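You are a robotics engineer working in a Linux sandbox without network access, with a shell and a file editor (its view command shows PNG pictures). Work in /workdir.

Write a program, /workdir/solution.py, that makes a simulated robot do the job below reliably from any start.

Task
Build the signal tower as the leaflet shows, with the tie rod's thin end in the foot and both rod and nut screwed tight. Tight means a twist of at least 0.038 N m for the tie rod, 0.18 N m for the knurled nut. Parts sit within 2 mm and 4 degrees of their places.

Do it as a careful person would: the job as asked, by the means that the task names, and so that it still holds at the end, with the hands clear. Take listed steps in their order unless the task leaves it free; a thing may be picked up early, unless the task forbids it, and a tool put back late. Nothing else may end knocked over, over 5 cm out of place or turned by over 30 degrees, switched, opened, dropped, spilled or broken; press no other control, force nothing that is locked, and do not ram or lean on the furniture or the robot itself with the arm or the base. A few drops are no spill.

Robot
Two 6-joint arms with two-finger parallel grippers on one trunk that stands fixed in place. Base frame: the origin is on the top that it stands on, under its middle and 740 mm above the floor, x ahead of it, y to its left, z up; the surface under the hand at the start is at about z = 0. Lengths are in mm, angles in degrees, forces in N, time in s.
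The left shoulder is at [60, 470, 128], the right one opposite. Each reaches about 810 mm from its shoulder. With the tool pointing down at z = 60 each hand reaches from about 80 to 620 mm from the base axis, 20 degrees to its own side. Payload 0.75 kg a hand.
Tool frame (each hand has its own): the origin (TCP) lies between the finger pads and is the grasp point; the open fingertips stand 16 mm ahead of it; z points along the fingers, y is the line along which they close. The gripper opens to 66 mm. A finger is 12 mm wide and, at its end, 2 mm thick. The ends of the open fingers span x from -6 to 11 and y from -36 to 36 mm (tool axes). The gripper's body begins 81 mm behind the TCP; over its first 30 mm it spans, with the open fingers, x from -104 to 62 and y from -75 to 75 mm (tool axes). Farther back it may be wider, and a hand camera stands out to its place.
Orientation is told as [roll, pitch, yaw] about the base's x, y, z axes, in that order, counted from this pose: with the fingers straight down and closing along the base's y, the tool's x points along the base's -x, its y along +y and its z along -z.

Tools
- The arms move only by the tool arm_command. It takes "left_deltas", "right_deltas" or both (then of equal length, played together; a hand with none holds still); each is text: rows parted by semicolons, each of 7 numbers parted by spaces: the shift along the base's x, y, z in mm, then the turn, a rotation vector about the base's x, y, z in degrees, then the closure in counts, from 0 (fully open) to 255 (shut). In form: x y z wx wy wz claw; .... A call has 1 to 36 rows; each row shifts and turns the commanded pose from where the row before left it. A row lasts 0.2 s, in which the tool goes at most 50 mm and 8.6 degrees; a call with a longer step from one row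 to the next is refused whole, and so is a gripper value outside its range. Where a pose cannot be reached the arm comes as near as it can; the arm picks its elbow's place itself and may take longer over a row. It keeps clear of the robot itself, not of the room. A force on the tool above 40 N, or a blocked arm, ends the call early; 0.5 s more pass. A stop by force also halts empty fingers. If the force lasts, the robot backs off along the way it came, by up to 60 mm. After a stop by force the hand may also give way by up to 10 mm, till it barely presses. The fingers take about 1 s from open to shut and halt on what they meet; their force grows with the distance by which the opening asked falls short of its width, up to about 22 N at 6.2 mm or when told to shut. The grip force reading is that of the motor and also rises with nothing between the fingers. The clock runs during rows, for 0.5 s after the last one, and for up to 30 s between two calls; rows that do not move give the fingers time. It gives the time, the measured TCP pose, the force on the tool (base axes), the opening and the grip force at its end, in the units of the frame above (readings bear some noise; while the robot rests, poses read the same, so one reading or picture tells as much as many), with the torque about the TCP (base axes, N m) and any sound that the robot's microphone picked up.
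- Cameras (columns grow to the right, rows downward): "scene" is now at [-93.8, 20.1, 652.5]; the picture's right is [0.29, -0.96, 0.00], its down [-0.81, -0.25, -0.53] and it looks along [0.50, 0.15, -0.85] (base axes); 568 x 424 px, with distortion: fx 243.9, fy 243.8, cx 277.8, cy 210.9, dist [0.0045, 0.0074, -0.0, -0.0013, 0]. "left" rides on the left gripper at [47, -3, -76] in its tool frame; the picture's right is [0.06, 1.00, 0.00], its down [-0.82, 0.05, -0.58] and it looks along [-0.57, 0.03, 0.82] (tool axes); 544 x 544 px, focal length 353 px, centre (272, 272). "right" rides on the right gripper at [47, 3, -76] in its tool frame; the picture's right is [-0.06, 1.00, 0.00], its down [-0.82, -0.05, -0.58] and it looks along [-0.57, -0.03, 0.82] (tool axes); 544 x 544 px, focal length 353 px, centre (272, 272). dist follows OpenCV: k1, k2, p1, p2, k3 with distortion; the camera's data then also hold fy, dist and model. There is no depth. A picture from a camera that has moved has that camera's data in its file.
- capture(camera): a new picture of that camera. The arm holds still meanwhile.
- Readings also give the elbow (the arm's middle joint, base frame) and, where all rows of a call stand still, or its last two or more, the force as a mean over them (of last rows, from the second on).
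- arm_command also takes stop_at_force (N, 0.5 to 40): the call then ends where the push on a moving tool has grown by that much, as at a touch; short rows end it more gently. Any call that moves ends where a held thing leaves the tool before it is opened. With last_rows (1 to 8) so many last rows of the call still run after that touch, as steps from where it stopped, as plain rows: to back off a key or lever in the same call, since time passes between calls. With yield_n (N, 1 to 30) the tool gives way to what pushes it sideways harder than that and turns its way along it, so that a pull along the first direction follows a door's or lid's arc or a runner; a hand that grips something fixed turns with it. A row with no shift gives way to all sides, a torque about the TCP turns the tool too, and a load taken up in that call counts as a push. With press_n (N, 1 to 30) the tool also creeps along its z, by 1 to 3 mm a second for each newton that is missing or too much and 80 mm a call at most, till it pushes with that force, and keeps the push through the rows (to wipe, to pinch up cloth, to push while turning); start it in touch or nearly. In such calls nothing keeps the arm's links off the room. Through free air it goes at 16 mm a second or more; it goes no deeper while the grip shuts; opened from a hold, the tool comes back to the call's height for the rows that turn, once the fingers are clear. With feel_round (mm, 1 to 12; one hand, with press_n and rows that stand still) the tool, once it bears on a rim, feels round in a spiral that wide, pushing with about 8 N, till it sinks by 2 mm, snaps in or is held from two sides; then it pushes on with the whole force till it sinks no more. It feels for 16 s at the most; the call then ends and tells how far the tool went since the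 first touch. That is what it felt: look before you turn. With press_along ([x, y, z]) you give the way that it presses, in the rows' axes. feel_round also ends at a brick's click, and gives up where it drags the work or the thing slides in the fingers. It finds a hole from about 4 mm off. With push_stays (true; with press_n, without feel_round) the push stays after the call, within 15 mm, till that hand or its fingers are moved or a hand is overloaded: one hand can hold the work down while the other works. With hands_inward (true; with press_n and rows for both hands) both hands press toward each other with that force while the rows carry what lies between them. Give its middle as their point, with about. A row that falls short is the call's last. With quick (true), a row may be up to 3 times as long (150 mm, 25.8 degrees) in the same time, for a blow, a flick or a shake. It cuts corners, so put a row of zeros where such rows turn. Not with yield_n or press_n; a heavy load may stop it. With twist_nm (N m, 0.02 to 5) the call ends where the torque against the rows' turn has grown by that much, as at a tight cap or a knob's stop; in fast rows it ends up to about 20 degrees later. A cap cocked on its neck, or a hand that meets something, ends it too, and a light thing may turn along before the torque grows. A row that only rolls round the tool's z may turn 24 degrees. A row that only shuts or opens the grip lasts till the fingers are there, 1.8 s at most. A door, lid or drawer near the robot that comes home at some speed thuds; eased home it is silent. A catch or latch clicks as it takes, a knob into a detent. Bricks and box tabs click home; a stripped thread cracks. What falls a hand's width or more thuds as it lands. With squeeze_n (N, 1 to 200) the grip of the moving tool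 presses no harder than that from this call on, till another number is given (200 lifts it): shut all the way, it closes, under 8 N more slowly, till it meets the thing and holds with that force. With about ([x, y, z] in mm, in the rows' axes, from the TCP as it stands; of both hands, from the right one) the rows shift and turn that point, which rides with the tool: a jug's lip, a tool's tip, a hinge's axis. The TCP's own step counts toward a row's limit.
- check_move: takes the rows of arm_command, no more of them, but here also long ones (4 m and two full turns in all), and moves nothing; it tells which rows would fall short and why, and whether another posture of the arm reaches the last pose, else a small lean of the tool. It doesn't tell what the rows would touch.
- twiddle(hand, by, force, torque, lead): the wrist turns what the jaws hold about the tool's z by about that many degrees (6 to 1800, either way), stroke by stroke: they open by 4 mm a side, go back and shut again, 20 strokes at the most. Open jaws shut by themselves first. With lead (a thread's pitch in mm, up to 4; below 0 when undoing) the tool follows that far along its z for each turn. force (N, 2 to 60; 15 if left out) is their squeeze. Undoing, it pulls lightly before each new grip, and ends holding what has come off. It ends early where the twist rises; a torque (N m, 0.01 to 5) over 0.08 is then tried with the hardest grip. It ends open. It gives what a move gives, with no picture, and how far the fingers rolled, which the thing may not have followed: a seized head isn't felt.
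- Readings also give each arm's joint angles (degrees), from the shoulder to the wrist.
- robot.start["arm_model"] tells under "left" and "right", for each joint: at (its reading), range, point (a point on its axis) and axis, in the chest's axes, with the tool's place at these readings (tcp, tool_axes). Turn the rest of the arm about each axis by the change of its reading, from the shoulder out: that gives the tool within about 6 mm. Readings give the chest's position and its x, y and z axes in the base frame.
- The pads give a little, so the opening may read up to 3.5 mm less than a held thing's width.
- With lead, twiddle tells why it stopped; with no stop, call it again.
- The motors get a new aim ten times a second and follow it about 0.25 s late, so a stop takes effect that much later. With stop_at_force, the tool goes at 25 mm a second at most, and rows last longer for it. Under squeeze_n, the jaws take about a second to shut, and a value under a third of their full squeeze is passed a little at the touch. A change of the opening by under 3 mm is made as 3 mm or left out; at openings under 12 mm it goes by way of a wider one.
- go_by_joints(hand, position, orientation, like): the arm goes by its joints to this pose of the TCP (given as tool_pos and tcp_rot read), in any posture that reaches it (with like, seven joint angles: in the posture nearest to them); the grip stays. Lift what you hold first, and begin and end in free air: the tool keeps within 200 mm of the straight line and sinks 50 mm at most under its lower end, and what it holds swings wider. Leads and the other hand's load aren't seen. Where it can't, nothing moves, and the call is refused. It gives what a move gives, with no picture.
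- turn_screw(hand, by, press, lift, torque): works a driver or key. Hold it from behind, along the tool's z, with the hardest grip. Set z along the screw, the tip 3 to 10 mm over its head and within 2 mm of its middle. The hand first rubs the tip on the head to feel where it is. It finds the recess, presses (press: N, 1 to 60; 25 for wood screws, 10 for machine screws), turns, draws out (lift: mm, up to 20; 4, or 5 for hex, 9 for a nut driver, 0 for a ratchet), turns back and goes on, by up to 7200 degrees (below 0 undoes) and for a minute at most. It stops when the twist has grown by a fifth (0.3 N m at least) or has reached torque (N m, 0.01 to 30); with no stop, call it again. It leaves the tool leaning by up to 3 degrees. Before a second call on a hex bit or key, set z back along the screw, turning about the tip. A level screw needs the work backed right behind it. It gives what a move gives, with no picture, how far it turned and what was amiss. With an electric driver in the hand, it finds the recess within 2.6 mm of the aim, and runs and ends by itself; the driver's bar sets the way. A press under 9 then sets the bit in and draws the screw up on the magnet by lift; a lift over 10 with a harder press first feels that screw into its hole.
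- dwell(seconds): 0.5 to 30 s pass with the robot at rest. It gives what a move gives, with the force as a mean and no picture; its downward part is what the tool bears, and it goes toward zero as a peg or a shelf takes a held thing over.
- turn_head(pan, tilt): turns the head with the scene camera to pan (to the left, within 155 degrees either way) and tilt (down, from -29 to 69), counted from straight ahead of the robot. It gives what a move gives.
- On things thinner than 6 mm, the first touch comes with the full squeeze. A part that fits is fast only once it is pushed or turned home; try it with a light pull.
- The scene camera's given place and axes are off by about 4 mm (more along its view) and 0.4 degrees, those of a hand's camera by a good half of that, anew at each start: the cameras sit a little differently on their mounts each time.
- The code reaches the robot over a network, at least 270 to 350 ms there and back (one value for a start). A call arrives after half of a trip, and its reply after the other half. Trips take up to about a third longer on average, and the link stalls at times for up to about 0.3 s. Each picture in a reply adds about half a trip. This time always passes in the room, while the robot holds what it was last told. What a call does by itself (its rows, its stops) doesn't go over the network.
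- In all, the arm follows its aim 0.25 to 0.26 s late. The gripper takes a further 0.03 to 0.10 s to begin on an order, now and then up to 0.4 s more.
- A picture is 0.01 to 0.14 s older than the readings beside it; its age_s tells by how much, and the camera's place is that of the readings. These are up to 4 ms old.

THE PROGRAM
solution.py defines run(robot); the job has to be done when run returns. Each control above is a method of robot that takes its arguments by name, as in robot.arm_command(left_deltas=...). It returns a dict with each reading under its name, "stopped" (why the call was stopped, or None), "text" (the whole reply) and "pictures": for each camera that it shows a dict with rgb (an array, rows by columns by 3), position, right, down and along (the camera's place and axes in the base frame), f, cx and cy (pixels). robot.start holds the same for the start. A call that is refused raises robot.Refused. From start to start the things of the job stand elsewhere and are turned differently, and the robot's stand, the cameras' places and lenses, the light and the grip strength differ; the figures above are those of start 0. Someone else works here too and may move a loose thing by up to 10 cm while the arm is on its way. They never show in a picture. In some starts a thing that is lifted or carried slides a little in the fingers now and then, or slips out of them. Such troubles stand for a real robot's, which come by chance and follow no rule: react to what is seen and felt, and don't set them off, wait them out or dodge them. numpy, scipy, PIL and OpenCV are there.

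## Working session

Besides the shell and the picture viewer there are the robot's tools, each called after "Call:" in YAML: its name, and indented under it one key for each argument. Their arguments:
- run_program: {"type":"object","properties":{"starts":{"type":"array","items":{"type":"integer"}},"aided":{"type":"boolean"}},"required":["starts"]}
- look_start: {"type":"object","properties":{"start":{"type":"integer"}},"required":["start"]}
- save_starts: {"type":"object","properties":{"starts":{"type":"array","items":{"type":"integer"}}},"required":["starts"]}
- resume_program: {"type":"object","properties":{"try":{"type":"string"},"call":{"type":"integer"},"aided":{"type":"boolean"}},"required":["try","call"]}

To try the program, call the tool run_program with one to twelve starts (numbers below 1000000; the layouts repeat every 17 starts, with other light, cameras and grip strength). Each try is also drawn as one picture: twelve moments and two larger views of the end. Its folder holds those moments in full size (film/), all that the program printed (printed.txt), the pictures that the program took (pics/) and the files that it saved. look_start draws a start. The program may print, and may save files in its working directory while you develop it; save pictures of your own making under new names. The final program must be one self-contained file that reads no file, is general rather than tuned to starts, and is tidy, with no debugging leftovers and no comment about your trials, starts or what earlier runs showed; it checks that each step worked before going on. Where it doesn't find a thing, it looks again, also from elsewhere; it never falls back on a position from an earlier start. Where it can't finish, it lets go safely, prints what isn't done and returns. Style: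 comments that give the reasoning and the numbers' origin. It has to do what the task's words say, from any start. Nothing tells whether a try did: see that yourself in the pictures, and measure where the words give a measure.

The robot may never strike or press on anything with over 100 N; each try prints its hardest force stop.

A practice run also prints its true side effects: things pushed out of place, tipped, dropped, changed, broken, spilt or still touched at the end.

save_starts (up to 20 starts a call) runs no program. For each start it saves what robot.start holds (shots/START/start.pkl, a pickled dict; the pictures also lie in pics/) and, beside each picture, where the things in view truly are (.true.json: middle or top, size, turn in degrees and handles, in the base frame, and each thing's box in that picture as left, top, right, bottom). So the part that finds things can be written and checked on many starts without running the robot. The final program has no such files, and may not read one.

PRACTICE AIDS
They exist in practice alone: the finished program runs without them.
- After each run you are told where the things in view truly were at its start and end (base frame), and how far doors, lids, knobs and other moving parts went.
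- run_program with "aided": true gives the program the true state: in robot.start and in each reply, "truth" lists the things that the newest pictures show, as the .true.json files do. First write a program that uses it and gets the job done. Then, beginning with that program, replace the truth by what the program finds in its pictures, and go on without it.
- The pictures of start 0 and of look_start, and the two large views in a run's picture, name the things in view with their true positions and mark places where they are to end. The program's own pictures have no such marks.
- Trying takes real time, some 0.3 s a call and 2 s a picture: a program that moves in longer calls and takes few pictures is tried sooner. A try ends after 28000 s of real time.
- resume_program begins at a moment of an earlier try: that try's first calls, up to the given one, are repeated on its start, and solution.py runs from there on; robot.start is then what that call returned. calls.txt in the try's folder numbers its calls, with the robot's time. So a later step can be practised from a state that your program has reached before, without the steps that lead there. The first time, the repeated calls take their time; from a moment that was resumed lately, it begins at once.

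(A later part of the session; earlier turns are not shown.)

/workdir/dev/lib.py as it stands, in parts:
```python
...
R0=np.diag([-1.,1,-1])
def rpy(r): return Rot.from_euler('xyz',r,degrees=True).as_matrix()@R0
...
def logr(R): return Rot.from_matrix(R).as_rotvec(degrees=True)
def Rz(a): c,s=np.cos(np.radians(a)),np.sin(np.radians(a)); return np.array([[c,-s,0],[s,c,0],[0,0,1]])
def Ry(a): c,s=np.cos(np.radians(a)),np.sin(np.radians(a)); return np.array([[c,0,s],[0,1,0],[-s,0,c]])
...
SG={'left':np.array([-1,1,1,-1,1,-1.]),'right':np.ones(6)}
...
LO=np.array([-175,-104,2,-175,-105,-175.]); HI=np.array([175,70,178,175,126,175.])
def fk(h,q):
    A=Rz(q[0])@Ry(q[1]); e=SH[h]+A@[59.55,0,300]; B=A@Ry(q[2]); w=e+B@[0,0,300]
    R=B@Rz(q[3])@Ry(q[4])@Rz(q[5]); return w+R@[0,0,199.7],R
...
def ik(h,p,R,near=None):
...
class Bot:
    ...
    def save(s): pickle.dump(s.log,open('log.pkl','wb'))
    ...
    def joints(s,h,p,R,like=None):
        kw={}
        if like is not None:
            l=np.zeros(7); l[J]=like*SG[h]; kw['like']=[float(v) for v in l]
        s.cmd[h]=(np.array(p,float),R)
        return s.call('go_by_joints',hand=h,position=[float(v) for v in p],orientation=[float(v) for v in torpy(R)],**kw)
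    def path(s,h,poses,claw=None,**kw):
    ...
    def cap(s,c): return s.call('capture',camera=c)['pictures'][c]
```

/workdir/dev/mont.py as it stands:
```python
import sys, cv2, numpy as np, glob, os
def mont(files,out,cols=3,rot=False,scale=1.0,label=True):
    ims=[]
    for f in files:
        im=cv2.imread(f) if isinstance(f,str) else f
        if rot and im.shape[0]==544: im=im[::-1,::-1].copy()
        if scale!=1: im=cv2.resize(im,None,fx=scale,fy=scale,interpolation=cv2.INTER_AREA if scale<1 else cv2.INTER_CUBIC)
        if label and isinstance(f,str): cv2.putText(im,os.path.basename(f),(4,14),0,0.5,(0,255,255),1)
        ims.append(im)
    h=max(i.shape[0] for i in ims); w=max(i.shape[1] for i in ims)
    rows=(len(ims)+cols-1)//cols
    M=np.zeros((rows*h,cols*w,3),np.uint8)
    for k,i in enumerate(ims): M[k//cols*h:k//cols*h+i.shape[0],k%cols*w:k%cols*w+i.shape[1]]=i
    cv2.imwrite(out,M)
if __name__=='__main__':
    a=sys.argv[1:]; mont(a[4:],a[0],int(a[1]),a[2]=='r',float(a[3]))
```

View /workdir/pics/a.png

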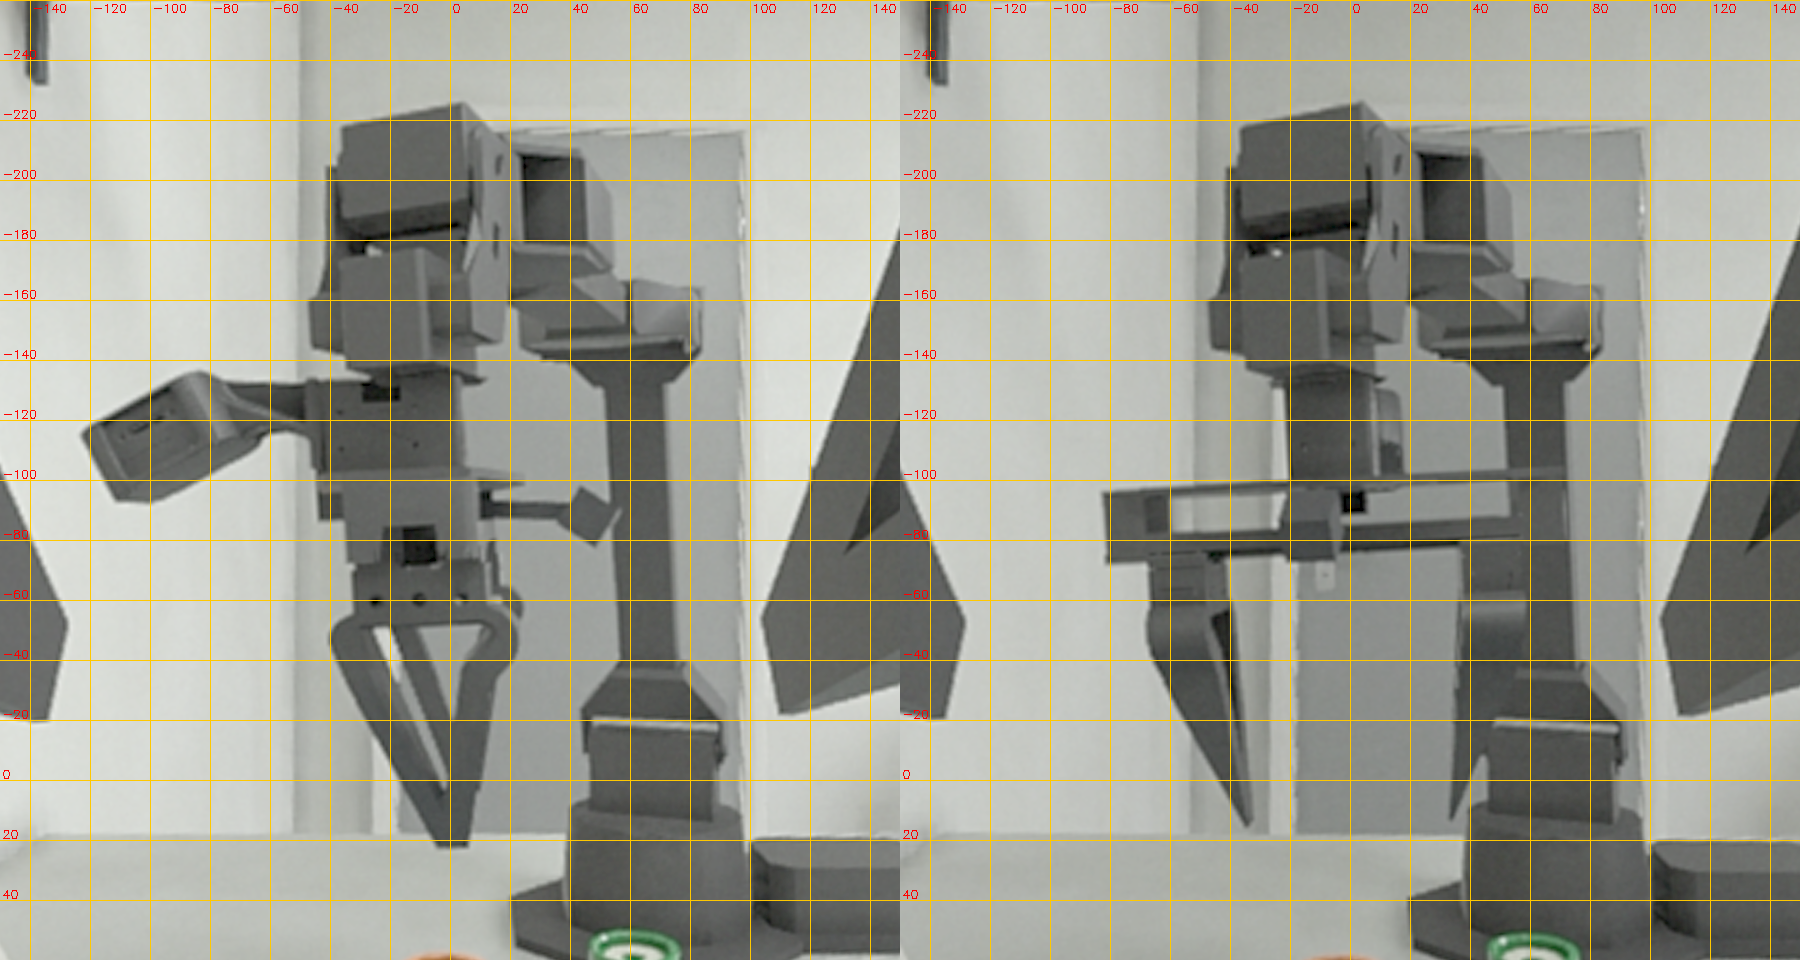

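```bash
cd /workdir; cat runs/004_start1/printed.txt | cut -c1-200
```

```text
 t 2.4 q-qc [ 0.32  0.28  1.25 -0.36 -0.13  0.54] dp [-0.1  3.9 -8.6] F [-2.6, 6.2, -2.2]
dwell t 3.8 q-qc [ 0.32  0.34  1.12 -0.36 -0.07  0.44] dp [ 0.   3.6 -8.4] F [-0.9, 4.7, -2.3]
dwell t 5.2 q-qc [ 0.31  0.38  1.04 -0.36 -0.03  0.43] dp [ 0.   3.4 -8.3] F [-1.4, 4.1, -2.1]
dwell t 6.6 q-qc [ 0.33  0.38  0.99 -0.39 -0.07  0.45] dp [ 0.1  3.1 -8. ] F [-1.7, 3.7, -2.3]
dwell t 8.0 q-qc [ 0.32  0.42  0.92 -0.39 -0.03  0.44] dp [ 0.1  2.9 -7.9] F [-1.3, 4.0, -1.6]
dwell t 9.4 q-qc [ 0.27  0.41  0.91 -0.3  -0.05  0.39] dp [ 0.1  2.8 -7.8] F [-1.1, 4.4, -1.3]
dwell t 10.8 q-qc [ 0.26  0.45  0.83 -0.3  -0.01  0.38] dp [ 0.1  2.6 -7.7] F [-0.9, 3.7, -1.2]
dwell t 12.2 q-qc [ 0.24  0.43  0.85 -0.3  -0.02  0.35] dp [-0.1  2.6 -7.7] F [-0.4, 3.0, -1.0]
dwell t 13.6 q-qc [ 0.25  0.39  0.92 -0.33 -0.13  0.36] dp [-0.1  2.5 -7.7] F [-1.0, 2.9, -0.4]
dwell t 17.5 q-qc [ 0.22  0.44  0.83 -0.33 -0.09  0.44] dp [-0.2  2.2 -7.6] F [-0.7, 2.0, 0.6]
dwell t 21.4 q-qc [ 0.22  0.5   0.71 -0.33 -0.04  0.44] dp [-0.1  1.9 -7.5] F [0.0, 0.7, -0.3]
dwell t 25.3 q-qc [ 0.21  0.54  0.66 -0.33 -0.02  0.43] dp [-0.1  1.7 -7.5] F [-0.7, 1.9, 0.0]
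dwell t 29.2 q-qc [ 0.2   0.55  0.64 -0.33 -0.02  0.41] dp [-0.2  1.6 -7.5] F [-0.5, 1.1, -0.7]
zero t 30.2 q-qc [ 0.2   0.55  0.64 -0.33 -0.02  0.41] dp [-0.2  1.6 -7.5] F [0.1, 1.8, -0.1]
zero t 31.4 q-qc [ 0.19  0.57  0.63 -0.33 -0.03  0.41] dp [-0.2  1.5 -7.6] F [-0.1, 2.1, -0.4]
zero t 32.4 q-qc [ 0.19  0.57  0.63 -0.33 -0.03  0.41] dp [-0.2  1.5 -7.6] F [-0.8, 1.1, 0.2]
zero t 33.5 q-qc [ 0.19  0.57  0.63 -0.33 -0.03  0.41] dp [-0.2  1.5 -7.6] F [-0.4, 1.0, -0.9]
zero t 34.6 q-qc [ 0.19  0.59  0.6  -0.33 -0.02  0.4 ] dp [-0.2  1.4 -7.6] F [0.4, 2.1, 0.2]
zero t 35.7 q-qc [ 0.19  0.59  0.6  -0.33 -0.02  0.4 ] dp [-0.2  1.4 -7.6] F [-0.1, 1.9, 0.6]
zero t 36.8 q-qc [ 0.19  0.59  0.6  -0.33 -0.02  0.4 ] dp [-0.2  1.4 -7.6] F [-0.4, 1.2, 0.1]
zero t 37.9 q-qc [ 0.19  0.59  0.62 -0.33 -0.04  0.4 ] dp [-0.2  1.4 -7.7] F [-1.2, 0.7, -0.4]
zero t 39.0 q-qc [ 0.17  0.63  0.57 -0.33 -0.02  0.28] dp [-0.3  1.2 -7.7] F [0.2, 0.7, 0.4]
zero t 40.1 q-qc [ 0.11  0.6   0.62 -0.24 -0.07  0.22] dp [-0.4  1.2 -7.7] F [-0.1, 0.1, 0.5]
zero t 41.2 q-qc [ 0.11  0.6   0.62 -0.24 -0.07  0.22] dp [-0.4  1.2 -7.7] F [-0.2, 0.4, 0.3]
zero t 42.4 q-qc [ 0.11  0.6   0.62 -0.24 -0.07  0.22] dp [-0.4  1.2 -7.7] F [-0.4, -0.1, -0.1]
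zero10 t 45.5 q-qc [ 0.11  0.62  0.61 -0.24 -0.08  0.22] dp [-0.4  1.1 -7.8] F [-0.1, 0.9, -0.1]
zero10 t 48.6 q-qc [ 0.11  0.62  0.61 -0.24 -0.08  0.22] dp [-0.4  1.1 -7.8] F [-0.2, 1.5, 0.4]
zero10 t 51.8 q-qc [ 0.11  0.62  0.62 -0.24 -0.1   0.22] dp [-0.4  1.1 -7.9] F [0.3, 0.2, -0.3]
zero10 t 54.9 q-qc [ 0.1   0.64  0.6  -0.24 -0.09  0.21] dp [-0.4  1.  -7.9] F [0.0, 1.0, 1.5]
other t 56.1 q-qc [ 0.09  0.63  0.62 -0.24 -0.11  0.2 ] dp [-0.5  1.  -8. ] F [0.6, 0.8, -0.6]
other t 57.2 q-qc [ 0.09  0.63  0.62 -0.24 -0.11  0.2 ] dp [-0.5  1.  -8. ] F [0.2, 0.5, 0.7]
other t 58.3 q-qc [ 0.09  0.63  0.62 -0.24 -0.11  0.2 ] dp [-0.5  1.  -8. ] F [0.7, 0.8, 0.3]
other t 59.4 q-qc [ 0.09  0.63  0.62 -0.24 -0.11  0.2 ] dp [-0.5  1.  -8. ] F [0.3, 0.7, -0.1]
other t 60.5 q-qc [ 0.09  0.63  0.62 -0.24 -0.11  0.2 ] dp [-0.5  1.  -8. ] F [-0.8, 0.6, 1.1]
other t 61.6 q-qc [ 0.09  0.63  0.62 -0.24 -0.11  0.2 ] dp [-0.5  1.  -8. ] F [-1.1, 0.4, 0.2]
x.5 t 62.9 q-qc [ 0.03  0.6   0.69 -0.24 -0.15  0.14] dp [-1.   1.  -8.1] F [-0.5, 0.2, 0.0]
x.5 t 64.0 q-qc [-0.03  0.56  0.74 -0.24 -0.16  0.08] dp [-1.5  1.  -8.1] F [-0.8, 0.4, 0.8]
x.5 t 65.1 q-qc [-0.09  0.58  0.71 -0.21 -0.06  0.02] dp [-1.9  1.1 -8.1] F [-1.0, 0.0, -0.7]
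x.5 t 66.2 q-qc [-0.14  0.56  0.75 -0.21 -0.07 -0.03] dp [-2.3  1.1 -8.1] F [-1.5, 1.1, 0.3]
x.5 t 67.3 q-qc [-0.19  0.53  0.79 -0.21 -0.08 -0.08] dp [-2.7  1.1 -8.1] F [-1.2, 0.7, -0.3]
x.5 t 68.5 q-qc [-0.24  0.5   0.83 -0.21 -0.09 -0.13] dp [-3.1  1.1 -8.1] F [-1.1, 0.9, -0.7]
x.5 t 69.5 q-qc [-0.21  0.52  0.83 -0.21 -0.12 -0.2 ] dp [-2.8  1.1 -8.3] F [-1.6, 2.9, -1.5]
x.5 t 70.7 q-qc [-0.19  0.46  0.9  -0.26  0.01 -0.07] dp [-3.1  1.8 -8.1] F [-0.9, 3.2, -2.5]
x.5 t 71.9 q-qc [-0.24  0.45  0.89 -0.27  0.03 -0.23] dp [-3.5  1.7 -8. ] F [-1.0, 3.4, -1.5]
x.5 t 73.0 q-qc [-0.26  0.36  1.   -0.3  -0.09 -0.25] dp [-3.8  1.7 -7.9] F [-2.2, 2.2, -1.3]
x.5 t 74.0 q-qc [-0.2   0.43  0.9  -0.26  0.04 -0.08] dp [-3.2  1.9 -7.9] F [-1.9, 5.3, -3.0]
x.5 t 75.2 q-qc [-0.22  0.36  0.98 -0.29 -0.07 -0.11] dp [-3.5  1.8 -7.8] F [-1.6, 5.3, -2.1]
z-1 t 76.4 q-qc [-0.24  0.35  0.77 -0.23  0.02 -0.13] dp [-3.3  1.4 -6.7] F [-1.5, 3.1, -0.6]
z-1 t 77.5 q-qc [-0.23  0.36  0.58 -0.23  0.21 -0.12] dp [-3.2  1.4 -5.7] F [-1.7, 3.2, -0.8]
z-1 t 78.6 q-qc [-0.19  0.38  0.39 -0.3   0.18 -0.08] dp [-2.9  0.7 -4.9] F [-1.1, 0.8, 0.6]
z-1 t 79.7 q-qc [-0.21  0.4   0.19 -0.24  0.24 -0.1 ] dp [-2.6  0.2 -4. ] F [-1.0, 0.4, 1.6]
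z-1 t 80.9 q-qc [-0.19  0.47  0.06 -0.12  0.04 -0.09] dp [-1.7 -0.8 -3.9] F [0.1, 0.9, 2.1]
z-1 t 82.1 q-qc [-0.16  0.46  0.1  -0.08  0.11 -0.06] dp [-1.5 -0.3 -4. ] F [0.4, -0.3, 1.3]
z-1 t 83.2 q-qc [-0.19  0.55  0.03 -0.05  0.18 -0.09] dp [-1.6 -0.4 -4.3] F [0.5, -1.4, 3.0]
z-1 t 84.3 q-qc [-0.16  0.45  0.07 -0.05  0.24 -0.06] dp [-1.5  0.1 -3.8] F [1.4, -1.4, 1.8]
z-1 t 85.4 q-qc [-0.14  0.5  -0.15 -0.05  0.41 -0.04] dp [-1.3 -0.1 -3. ] F [-0.6, -0.2, 1.7]
z-1 t 86.5 q-qc [-0.13  0.5  -0.13 -0.08  0.3  -0.02] dp [-1.2 -0.4 -3.1] F [-1.3, -1.6, 1.9]
z-1 t 87.6 q-qc [-0.12  0.52 -0.29 -0.08  0.44 -0.02] dp [-1.1 -0.5 -2.4] F [-0.1, -0.2, 1.5]
z-1 t 88.8 q-qc [-0.15  0.53 -0.22 -0.08  0.35 -0.04] dp [-1.3 -0.6 -2.9] F [0.8, -1.2, 2.0]
y1 t 89.9 q-qc [-0.19  0.71 -0.24 -0.05  0.29 -0.08] dp [-1.3 -1.1 -4.1] F [-0.1, -1.7, 2.3]
y1 t 91.0 q-qc [-0.22  0.95 -0.27 -0.08  0.3  -0.11] dp [-1.5 -1.5 -5.8] F [1.0, -3.0, 1.8]
y1 t 92.1 q-qc [-0.27  1.09 -0.13 -0.07  0.34 -0.16] dp [-2.  -1.1 -7.5] F [0.8, -3.7, 1.1]
y1 t 93.2 q-qc [-0.33  1.26 -0.07 -0.04  0.21 -0.22] dp [-2.2 -1.6 -9.1] F [1.3, -4.1, 2.3]
y1 t 94.3 q-qc [-0.35  1.51 -0.12 -0.06  0.23 -0.24] dp [ -2.3  -2.  -10.7] F [1.7, -5.2, 1.9]
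y1 t 95.5 q-qc [-0.37  1.52  0.12 -0.09  0.2  -0.35] dp [ -2.8  -1.3 -12. ] F [2.0, -5.7, 1.2]
y1 t 96.6 q-qc [-0.44  1.62 -0.1   0.    0.28 -0.43] dp [ -2.8  -2.  -11.6] F [1.4, -6.7, 0.8]
y1 t 97.7 q-qc [-0.44  1.56  0.01 -0.09  0.27 -0.32] dp [ -3.2  -1.7 -11.7] F [2.3, -6.1, 1.9]
y1 t 98.8 q-qc [-0.42  1.73 -0.15 -0.09  0.26 -0.31] dp [ -2.8  -2.4 -12.1] F [2.5, -6.2, 1.1]
y1 t 99.9 q-qc [-0.49  1.66 -0.11 -0.09  0.28 -0.38] dp [ -3.4  -2.3 -11.8] F [1.7, -6.5, -0.1]
y1 t 101.1 q-qc [-0.32  1.74  0.02 -0.08  0.08 -0.21] dp [ -2.1  -2.1 -13. ] F [1.6, -5.6, 1.0]
y1 t 102.1 q-qc [-0.37  1.9  -0.22 -0.08  0.15 -0.25] dp [ -2.1  -3.  -13. ] F [1.4, -6.0, 0.6]
```

```bash
cd /workdir; cat >> dev/lib.py <<'EOF'
def jac(h,q):
    p0,Ra=fk(h,q); Jm=np.zeros((6,6))
    for i in range(6):
        d=np.zeros(6); d[i]=1e-3; p,R=fk(h,q+d); Jm[:3,i]=(p-p0)/np.radians(1e-3)/1000; Jm[3:,i]=logr(R@Ra.T)/1e-3
    return Jm
EOF
cat > dev/t2.py <<'EOF'
import sys; sys.path.insert(0,'/workdir/dev')
from lib import *
np.set_printoptions(precision=2,suppress=True,linewidth=200)
L=pickle.load(open(sys.argv[1]+'/log.pkl','rb'))
h='left'
for n,kw,r,cmd in L[12:]:
    if 'left_tool_pos' not in r: continue
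    q=np.array(r[h+'_joint angles'])[J]*SG[h]
    qc=ik(h,*cmd[h],q)
    tau=jac(h,q).T@np.r_[r[h+'_wrist_force'],r[h+'_moment']]
    print(r['time_s'],'e',q-qc,'tau',tau, (fk(h,q)[0]-r[h+'_tool_pos']))
EOF
python3 dev/t2.py runs/003_start1 | tail -50
```

```text
29.2 e [ 0.52 -0.04  1.83 -0.1  -0.29  0.62] tau [-0.13  0.9   2.01 -0.1   1.47  0.07] [ 0.19 -0.04 -0.4 ]
33.1 e [ 0.42  0.26  1.03 -0.1   0.11  0.62] tau [-0.15  0.68  1.69 -0.09  1.28  0.06] [-0.11 -0.27 -0.05]
34.2 e [ 0.32  0.16  0.93 -0.1   0.21  0.62] tau [0.42 0.82 2.06 0.14 1.57 0.  ] [0.11 0.15 0.27]
35.4 e [ 0.02  0.56  0.43 -0.1   0.51  0.62] tau [-0.23  0.96  2.05 -0.07  1.45  0.1 ] [ 0.01 -0.05 -0.  ]
36.5 e [ 0.62  0.56  0.33 -0.1   0.11  0.52] tau [-0.13 -0.59 -0.91 -0.03 -0.53  0.05] [ 0.07 -0.05  0.36]
37.6 e [ 0.52  0.66  0.33 -0.2   0.21  0.32] tau [-0.09  0.51  0.9  -0.04  0.58  0.02] [-0.49 -0.13 -0.25]
38.8 e [ 0.52  0.66  0.33 -0.2   0.21  0.22] tau [-0.52  0.04  0.34 -0.24  0.31  0.05] [ 0.26  0.02 -0.15]
39.9 e [ 0.32  0.66  0.23 -0.2   0.31  0.12] tau [0.24 0.18 0.84 0.07 0.73 0.07] [0.28 0.14 0.25]
41.0 e [ 0.42  0.66  0.23 -0.1   0.31  0.12] tau [-0.02 -0.36 -0.6  -0.04 -0.37  0.1 ] [0.39 0.46 0.05]
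42.1 e [ 0.42  0.76  0.23 -0.1   0.01  0.12] tau [ 0.03 -0.24 -0.66 -0.05 -0.51  0.  ] [-0.07 -0.4  -0.3 ]
43.3 e [0.42 0.66 0.23 0.1  0.21 0.12] tau [-0.11  0.74  1.73 -0.11  1.31 -0.05] [0.28 0.13 0.29]
44.3 e [ 0.32  0.46  0.63  0.1  -0.29  0.12] tau [-0.21 -0.54 -0.47 -0.09 -0.16  0.  ] [-0.11 -0.06 -0.01]
45.5 e [0.32 1.06 0.63 0.1  0.01 0.12] tau [-0.06 -0.14  0.28 -0.04  0.35 -0.04] [-0.03 -0.07  0.17]
46.6 e [0.32 1.66 0.63 0.   0.31 0.12] tau [ 0.44  1.04  1.28  0.23  0.62 -0.03] [ 0.04  0.03 -0.05]
47.7 e [ 0.32  1.56  0.63  0.   -0.19  0.12] tau [ 0.31 -0.25 -1.43  0.12 -1.34 -0.07] [ 0.09 -0.06  0.45]
48.8 e [ 0.32  1.66  0.63 -0.   -0.09  0.02] tau [ 0.24 -0.49 -1.66  0.1  -1.34  0.1 ] [ 0.21 -0.05  0.02]
49.9 e [ 0.32  1.46  0.83  0.   -0.29  0.02] tau [-0.15 -0.81 -2.21 -0.11 -1.75 -0.01] [0.32 0.18 0.34]
51.2 e [ 0.22  1.66  0.83 -0.   -0.09  0.02] tau [ 0.51 -0.19 -1.45  0.22 -1.34 -0.02] [-0.34 -0.22  0.4 ]
52.2 e [ 0.22  1.36  0.43 -0.   -0.29  0.02] tau [ 0.2  -0.9  -2.06  0.06 -1.51  0.05] [-0.57 -0.31  0.12]
53.5 e [ 0.22  1.36  0.73  0.1  -0.49  0.12] tau [ 0.12 -0.56 -2.    0.04 -1.6  -0.04] [-0.18 -0.3  -0.14]
54.6 e [ 0.22  1.36  1.13 -0.    0.01  0.12] tau [0.08 1.21 1.23 0.07 0.46 0.06] [-0.37 -0.1  -0.52]
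55.7 e [0.22 1.26 0.63 0.   0.41 0.12] tau [-0.38  1.18  1.43 -0.16  0.67  0.01] [-0.17 -0.07  0.41]
56.9 e [0.22 1.26 1.13 0.   0.11 0.12] tau [ 0.07  1.38  1.52 -0.    0.65  0.07] [-0.09  0.32  0.62]
58.0 e [ 0.22  1.26  0.53 -0.    0.41  0.12] tau [ 0.01  0.58  1.42 -0.    1.06  0.04] [-0.19 -0.05  0.53]
59.1 e [0.22 1.26 0.63 0.   0.41 0.12] tau [0.22 1.14 1.55 0.07 0.85 0.06] [-0.17  0.12  0.28]
60.2 e [ 0.22  1.26  0.63 -0.   -0.09  0.12] tau [-0.14 -0.44 -1.03 -0.06 -0.76  0.04] [-0.05  0.15  0.19]
61.6 e [ 0.22  1.26  0.63 -0.2   0.01  0.12] tau [-0.06 -0.36 -0.52 -0.05 -0.35  0.03] [0.32 0.14 0.02]
62.9 e [ 0.22  1.26  0.63 -0.4   0.21  0.12] tau [ 0.03  0.31  0.68 -0.03  0.46  0.01] [-0.08 -0.09 -0.14]
64.0 e [0.22 1.26 0.53 0.2  0.31 0.12] tau [0.11 0.5  0.61 0.11 0.33 0.04] [ 0.17 -0.16  0.16]
65.1 e [0.22 1.26 0.53 0.2  0.31 0.12] tau [ 0.31  0.37  0.94  0.14  0.74 -0.03] [ 0.38 -0.18  0.18]
66.2 e [0.22 1.26 0.13 0.1  0.61 0.12] tau [-0.09  0.89  1.87 -0.04  1.32 -0.05] [ 0.39 -0.01 -0.19]
67.3 e [0.22 1.26 0.03 0.1  0.51 0.12] tau [ 0.05  0.51  0.67  0.06  0.39 -0.01] [0.16 0.05 0.14]
68.5 e [0.22 1.26 0.03 0.1  0.11 0.12] tau [ 0.23 -0.59 -1.51  0.14 -1.15 -0.03] [0.29 0.02 0.18]
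69.6 e [0.12 1.26 0.13 0.4  0.11 0.12] tau [ 0.03 -0.56 -1.41  0.04 -1.08 -0.03] [-0.46  0.07 -0.21]
70.7 e [ 0.12  1.26  0.13  0.1  -0.09  0.02] tau [-0.01 -0.2  -0.86 -0.03 -0.78  0.  ] [-0.24  0.06 -0.13]
71.9 e [ 0.12  1.26  0.43  0.1  -0.29  0.02] tau [-0.17 -0.72 -1.65 -0.1  -1.23  0.02] [-0.13 -0.21 -0.43]
73.0 e [ 0.12  1.16  0.43 -0.    0.11  0.02] tau [ 0.31 -0.61 -1.14  0.16 -0.76 -0.  ] [-0.19 -0.27  0.32]
74.0 e [0.12 1.16 0.43 0.1  0.21 0.02] tau [-0.21  0.37  0.05 -0.12 -0.17  0.07] [-0.26 -0.23  0.5 ]
75.4 e [0.12 1.16 0.23 0.   0.61 0.02] tau [0.32 0.62 0.95 0.14 0.58 0.07] [-0.34 -0.19  0.42]
76.5 e [ 0.12  1.16 -0.27 -0.    0.91  0.02] tau [0.32 0.57 1.73 0.17 1.39 0.03] [-0.62 -0.06  0.08]
77.6 e [ 0.12  1.16 -0.37  0.1   0.51  0.02] tau [ 0.28 -0.12 -0.16  0.1  -0.06  0.04] [-0.01 -0.08  0.74]
78.7 e [ 0.12  1.16 -0.27  0.1   0.41  0.02] tau [-0.15 -0.49 -1.23 -0.04 -0.93  0.04] [-0.25  0.18  0.21]
79.8 e [ 0.12  1.16 -0.27  0.2   0.41 -0.48] tau [-0.29 -0.56 -0.78 -0.17 -0.48 -0.05] [-0.13  0.18  0.51]
81.0 e [ 0.12  1.16  0.43  0.2  -0.29 -0.28] tau [ 0.06 -0.54 -1.7   0.02 -1.38 -0.05] [-0.03  0.13  0.69]
82.1 e [ 0.12  1.16  0.53  0.2  -0.29  0.32] tau [ 0.08 -0.38 -1.56  0.03 -1.38  0.03] [0.01 0.23 0.39]
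83.2 e [ 0.12  1.16  0.53  0.2  -0.29  0.52] tau [ 0.21 -1.   -1.89  0.11 -1.3   0.07] [0.11 0.13 0.39]
84.3 e [ 0.12  1.16  0.63  0.2  -0.29  0.12] tau [-0.03 -0.43 -1.53  0.02 -1.29  0.04] [ 0.14  0.33 -0.11]
85.4 e [ 0.12  1.16  0.63  0.2  -0.29  0.32] tau [-0.34 -0.49 -1.6  -0.13 -1.33  0.06] [ 0.24  0.23 -0.11]
86.5 e [ 0.12  1.16  0.63  0.2  -0.29  0.62] tau [-0.26 -0.22 -0.38 -0.09 -0.3   0.09] [ 0.54 -0.27 -0.41]
87.7 e [0.02 1.06 0.63 0.2  0.01 0.42] tau [-0.56  0.4   0.45 -0.15  0.19  0.09] [-0.52 -0.22  0.35]
```

Call:
save_starts:
  starts: [17,18,19,20,21,22,23,24,25,26,27,28,29,30,31,32,33,1005,20010,300016]

```text
shots/17: start.pkl, pics/000_scene.true.json, pics/000_right.true.json, pics/000_left.true.json
shots/18: start.pkl, pics/000_scene.true.json, pics/000_right.true.json, pics/000_left.true.json
shots/19: start.pkl, pics/000_scene.true.json, pics/000_right.true.json, pics/000_left.true.json
shots/20: start.pkl, pics/000_scene.true.json, pics/000_right.true.json, pics/000_left.true.json
shots/21: start.pkl, pics/000_scene.true.json, pics/000_right.true.json, pics/000_left.true.json
shots/22: start.pkl, pics/000_scene.true.json, pics/000_right.true.json, pics/000_left.true.json
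shots/23: start.pkl, pics/000_scene.true.json, pics/000_right.true.json, pics/000_left.true.json
shots/24: start.pkl, pics/000_scene.true.json, pics/000_right.true.json, pics/000_left.true.json
shots/25: start.pkl, pics/000_scene.true.json, pics/000_right.true.json, pics/000_left.true.json
shots/26: start.pkl, pics/000_scene.true.json, pics/000_right.true.json, pics/000_left.true.json
shots/27: start.pkl, pics/000_scene.true.json, pics/000_right.true.json, pics/000_left.true.json
shots/28: start.pkl, pics/000_scene.true.json, pics/000_right.true.json, pics/000_left.true.json
shots/29: start.pkl, pics/000_scene.true.json, pics/000_right.true.json, pics/000_left.true.json
shots/30: start.pkl, pics/000_scene.true.json, pics/000_right.true.json, pics/000_left.true.json
shots/31: start.pkl, pics/000_scene.true.json, pics/000_right.true.json, pics/000_left.true.json
shots/32: start.pkl, pics/000_scene.true.json, pics/000_right.true.json, pics/000_left.true.json
shots/33: start.pkl, pics/000_scene.true.json, pics/000_right.true.json, pics/000_left.true.json
shots/1005: start.pkl, pics/000_scene.true.json, pics/000_right.true.json, pics/000_left.true.json
shots/20010: start.pkl, pics/000_scene.true.json, pics/000_right.true.json, pics/000_left.true.json
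shots/300016: start.pkl, pics/000_scene.true.json, pics/000_right.true.json, pics/000_left.true.json
```

```bash
cd /workdir; python3 -c "
import json,pickle,numpy as np
for s in list(range(17,34))+[1005,20010,300016]:
    a={t['name']:t for t in json.load(open(f'shots/{s}/pics/000_scene.true.json'))['things']}
    b={t['name']:t for t in json.load(open(f'shots/{s%17}/pics/000_scene.true.json'))['things']}
    d=pickle.load(open(f'shots/{s}/start.pkl','rb'))
    print(s,s%17,max(np.abs(np.array(a[k]['centre'])-b[k]['centre']).max() for k in a if k in b),max(abs(a[k]['tilt']-b[k]['tilt']) for k in a if k in b),d['left_tool_pos'],d['right_tool_pos'],d['head pan, tilt'],d['pictures']['scene']['f'],d['pictures']['left']['f'],d['left_finger_gap'])
"
python3 dev/mont.py pics/a.png 5 n 0.66 $(for s in 17 18 19 20 21 22 23 24 25 26 27 28 29 30 31 32 33 1005 20010 300016; do echo shots/$s/pics/000_scene.png; done)
```

```text
17 0 0.0 0 [286.8, 18.8, 225.9] [360.0, -284.2, 259.5] [4.4, 60.0] 281.0 353.3 66.0
18 1 0.0 0 [395.7, 471.7, 254.6] [360.9, -375.8, 261.9] [-8.1, 68.8] 243.0 353.3 66.0
19 2 0.0 0 [396.6, 469.4, 278.7] [310.7, -280.2, 285.2] [-7.9, 58.5] 295.0 353.3 66.0
20 3 0.0 0 [394.6, 471.2, 201.7] [315.5, -387.9, 341.7] [-0.1, 63.5] 231.0 353.3 66.0
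21 4 0.0 0 [395.8, 471.7, 255.9] [302.5, -454.6, 263.1] [3.4, 63.1] 291.0 353.3 66.0
22 5 0.0 0 [356.9, 216.6, 228.4] [281.7, -55.0, 267.0] [12.9, 59.2] 262.3 353.3 66.0
23 6 0.0 0 [348.7, 51.7, 226.0] [341.8, -240.9, 257.1] [-6.6, 58.7] 233.1 353.3 66.0
24 7 1.0 0 [339.6, 96.2, 227.3] [361.5, -207.3, 228.4] [-7.8, 53.0] 214.2 353.3 66.0
25 8 0.0 0 [287.3, 16.7, 225.7] [298.1, -294.4, 284.7] [-6.1, 64.8] 272.5 353.3 66.0
26 9 0.0 0 [345.9, 68.8, 226.5] [295.1, -194.4, 278.7] [4.7, 65.0] 233.9 353.3 65.9
27 10 0.0 0 [350.8, 34.5, 225.7] [321.6, -267.2, 295.8] [3.8, 68.8] 243.2 353.3 66.0
28 11 0.0 0 [287.5, 21.7, 226.1] [309.7, -281.7, 308.4] [-11.7, 62.1] 237.3 353.3 66.0
29 12 0.0 0 [288.0, -0.5, 225.9] [305.7, -285.7, 290.9] [-9.9, 68.8] 230.1 353.3 66.0
30 13 0.0 0 [320.6, 148.9, 227.9] [331.2, -120.1, 266.6] [15.2, 52.4] 253.5 353.3 66.0
31 14 0.0 0 [287.8, 10.2, 226.1] [292.4, -300.8, 351.6] [-16.6, 55.1] 253.2 353.3 66.0
32 15 1.0 0 [350.7, 40.0, 225.9] [394.9, -366.3, 228.7] [2.5, 68.8] 238.6 353.3 66.0
33 16 0.0 0 [344.3, 74.9, 226.7] [294.3, -196.0, 305.4] [20.1, 68.8] 225.1 353.3 65.9
1005 2 0.0 0 [287.3, 12.2, 226.7] [313.9, -341.3, 252.2] [-5.0, 65.0] 271.9 353.3 66.0
20010 1 0.0 0 [394.1, 471.6, 201.9] [334.4, -390.9, 328.6] [-7.8, 58.4] 234.3 353.3 66.0
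300016 0 1.0 0 [281.3, 65.0, 263.4] [377.5, -338.0, 229.1] [4.7, 54.4] 301.7 353.3 66.0
```

View /workdir/pics/a.png

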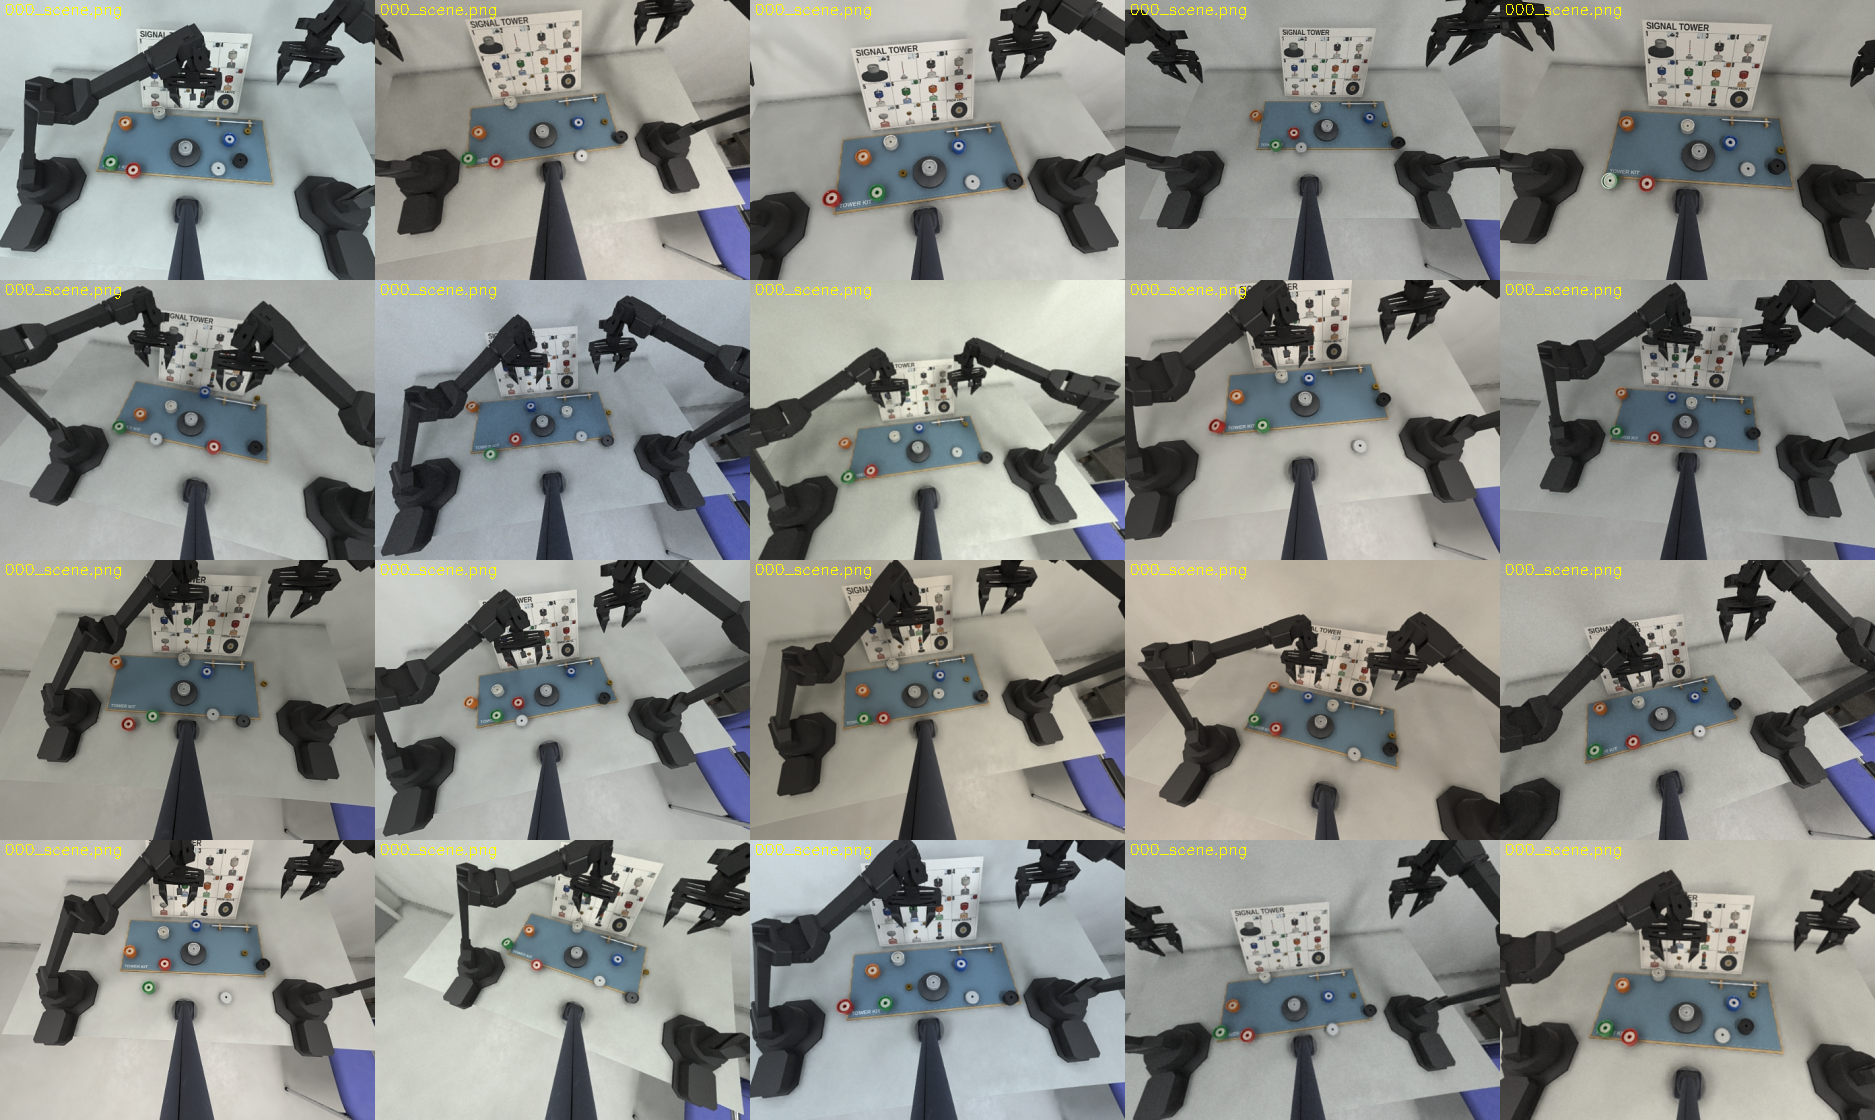

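```bash
cd /workdir; cat >> dev/lib.py <<'EOF'
CAMP={'left':np.array([47,-3,-76.]),'right':np.array([47,3,-76.])}
HAND=np.array([[3,34,12,6],[3,-34,12,6],[0,45,-45,28],[0,-45,-45,28],[0,60,-92,24],[0,-60,-92,24],[54,0,-84,12],[-82,0,-112,28],[0,0,-120,32],[0,0,-160,32],[0,0,-200,36]],float)
def tool(az,tilt,spin=0):
    # fingers point toward azimuth az, tilted from straight down; spin 0: camera underneath
    return Rz(az)@Ry(-tilt)@R0@Rz(spin)
EOF
cat > solution.py <<'EOF'
import sys; sys.path.insert(0,'/workdir/dev')
from lib import *
np.set_printoptions(precision=2,suppress=True,linewidth=160)
def run(robot):
    b=Bot(robot)
    try: body(b)
    finally: b.save()
def ok(h,q,B):
    if np.any(q<LO+6) or np.any(q>HI-6): return False
    p,R=fk(h,q); X=HAND[:,:3]@R.T+p; r=HAND[:,3]
    if np.any(X[:,2]-r<95): return False
    if np.any((B[0]+165+X[:,2]*0.72-X[:,0])*0.81-r<30): return False
    if np.any(X[:,0]-r<75): return False
    return True
def body(b):
    T={t['name']:t for t in b.robot.start['truth']} if isinstance(b.robot.start['truth'],list) else {t['name']:t for t in b.robot.start['truth']['things']}
    B=np.array(T['tie rod']['centre'][:2])-[106,-178]
    rng=np.random.default_rng(1)
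    park={'left':[300,470,260],'right':[300,-470,260]}
    for h in park: b.joints(h,park[h],rpy([0,0,0]))
    b.cap('scene')
    for h in ('left','right'):
        s=1 if h=='left' else -1
        q=b.q(h); n=0
        while n<26:
            tgt=np.array([B[0]-45,B[1],40]) if rng.random()<0.6 else np.array([B[0]+rng.uniform(-100,100),B[1]+s*rng.uniform(150,280),9])
            tilt=rng.uniform(0,55); az=-s*70+rng.uniform(-100,100); spin=rng.choice([0,180,rng.uniform(-180,180)])
            R=tool(az,tilt,spin); al=R@[-0.62,0,0.78]
            if al[2]>-0.5: continue
            p=tgt-al*rng.uniform(170,340)-R@CAMP[h]+R@[25,0,20]
            qn=ik(h,p,R)
            if qn is None or qn[2]<25 or abs(qn[4])<15: continue
            if not all(ok(h,q+(qn-q)*t,B) for t in np.linspace(0.1,1,20)): continue
            qc=ik(h,*b.cmd[h],q)
            m=int(max(np.abs(qn-qc).max()/4,4))
            while True:
                ps=[fk(h,qc+(qn-qc)*t) for t in np.arange(0,m+1)/m]
                if all(np.linalg.norm(a[0]-c[0])<45 and np.linalg.norm(logr(a[1]@c[1].T))<8.4 for a,c in zip(ps,ps[1:])): break
                m+=2
            b.path(h,ps[1:]); b.cap(h); q=qn; n+=1
            print(h,b.q(h),b.q(h)-qn)
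        b.joints(h,park[h],rpy([0,0,0]))
EOF
```

```text
(no output)
```

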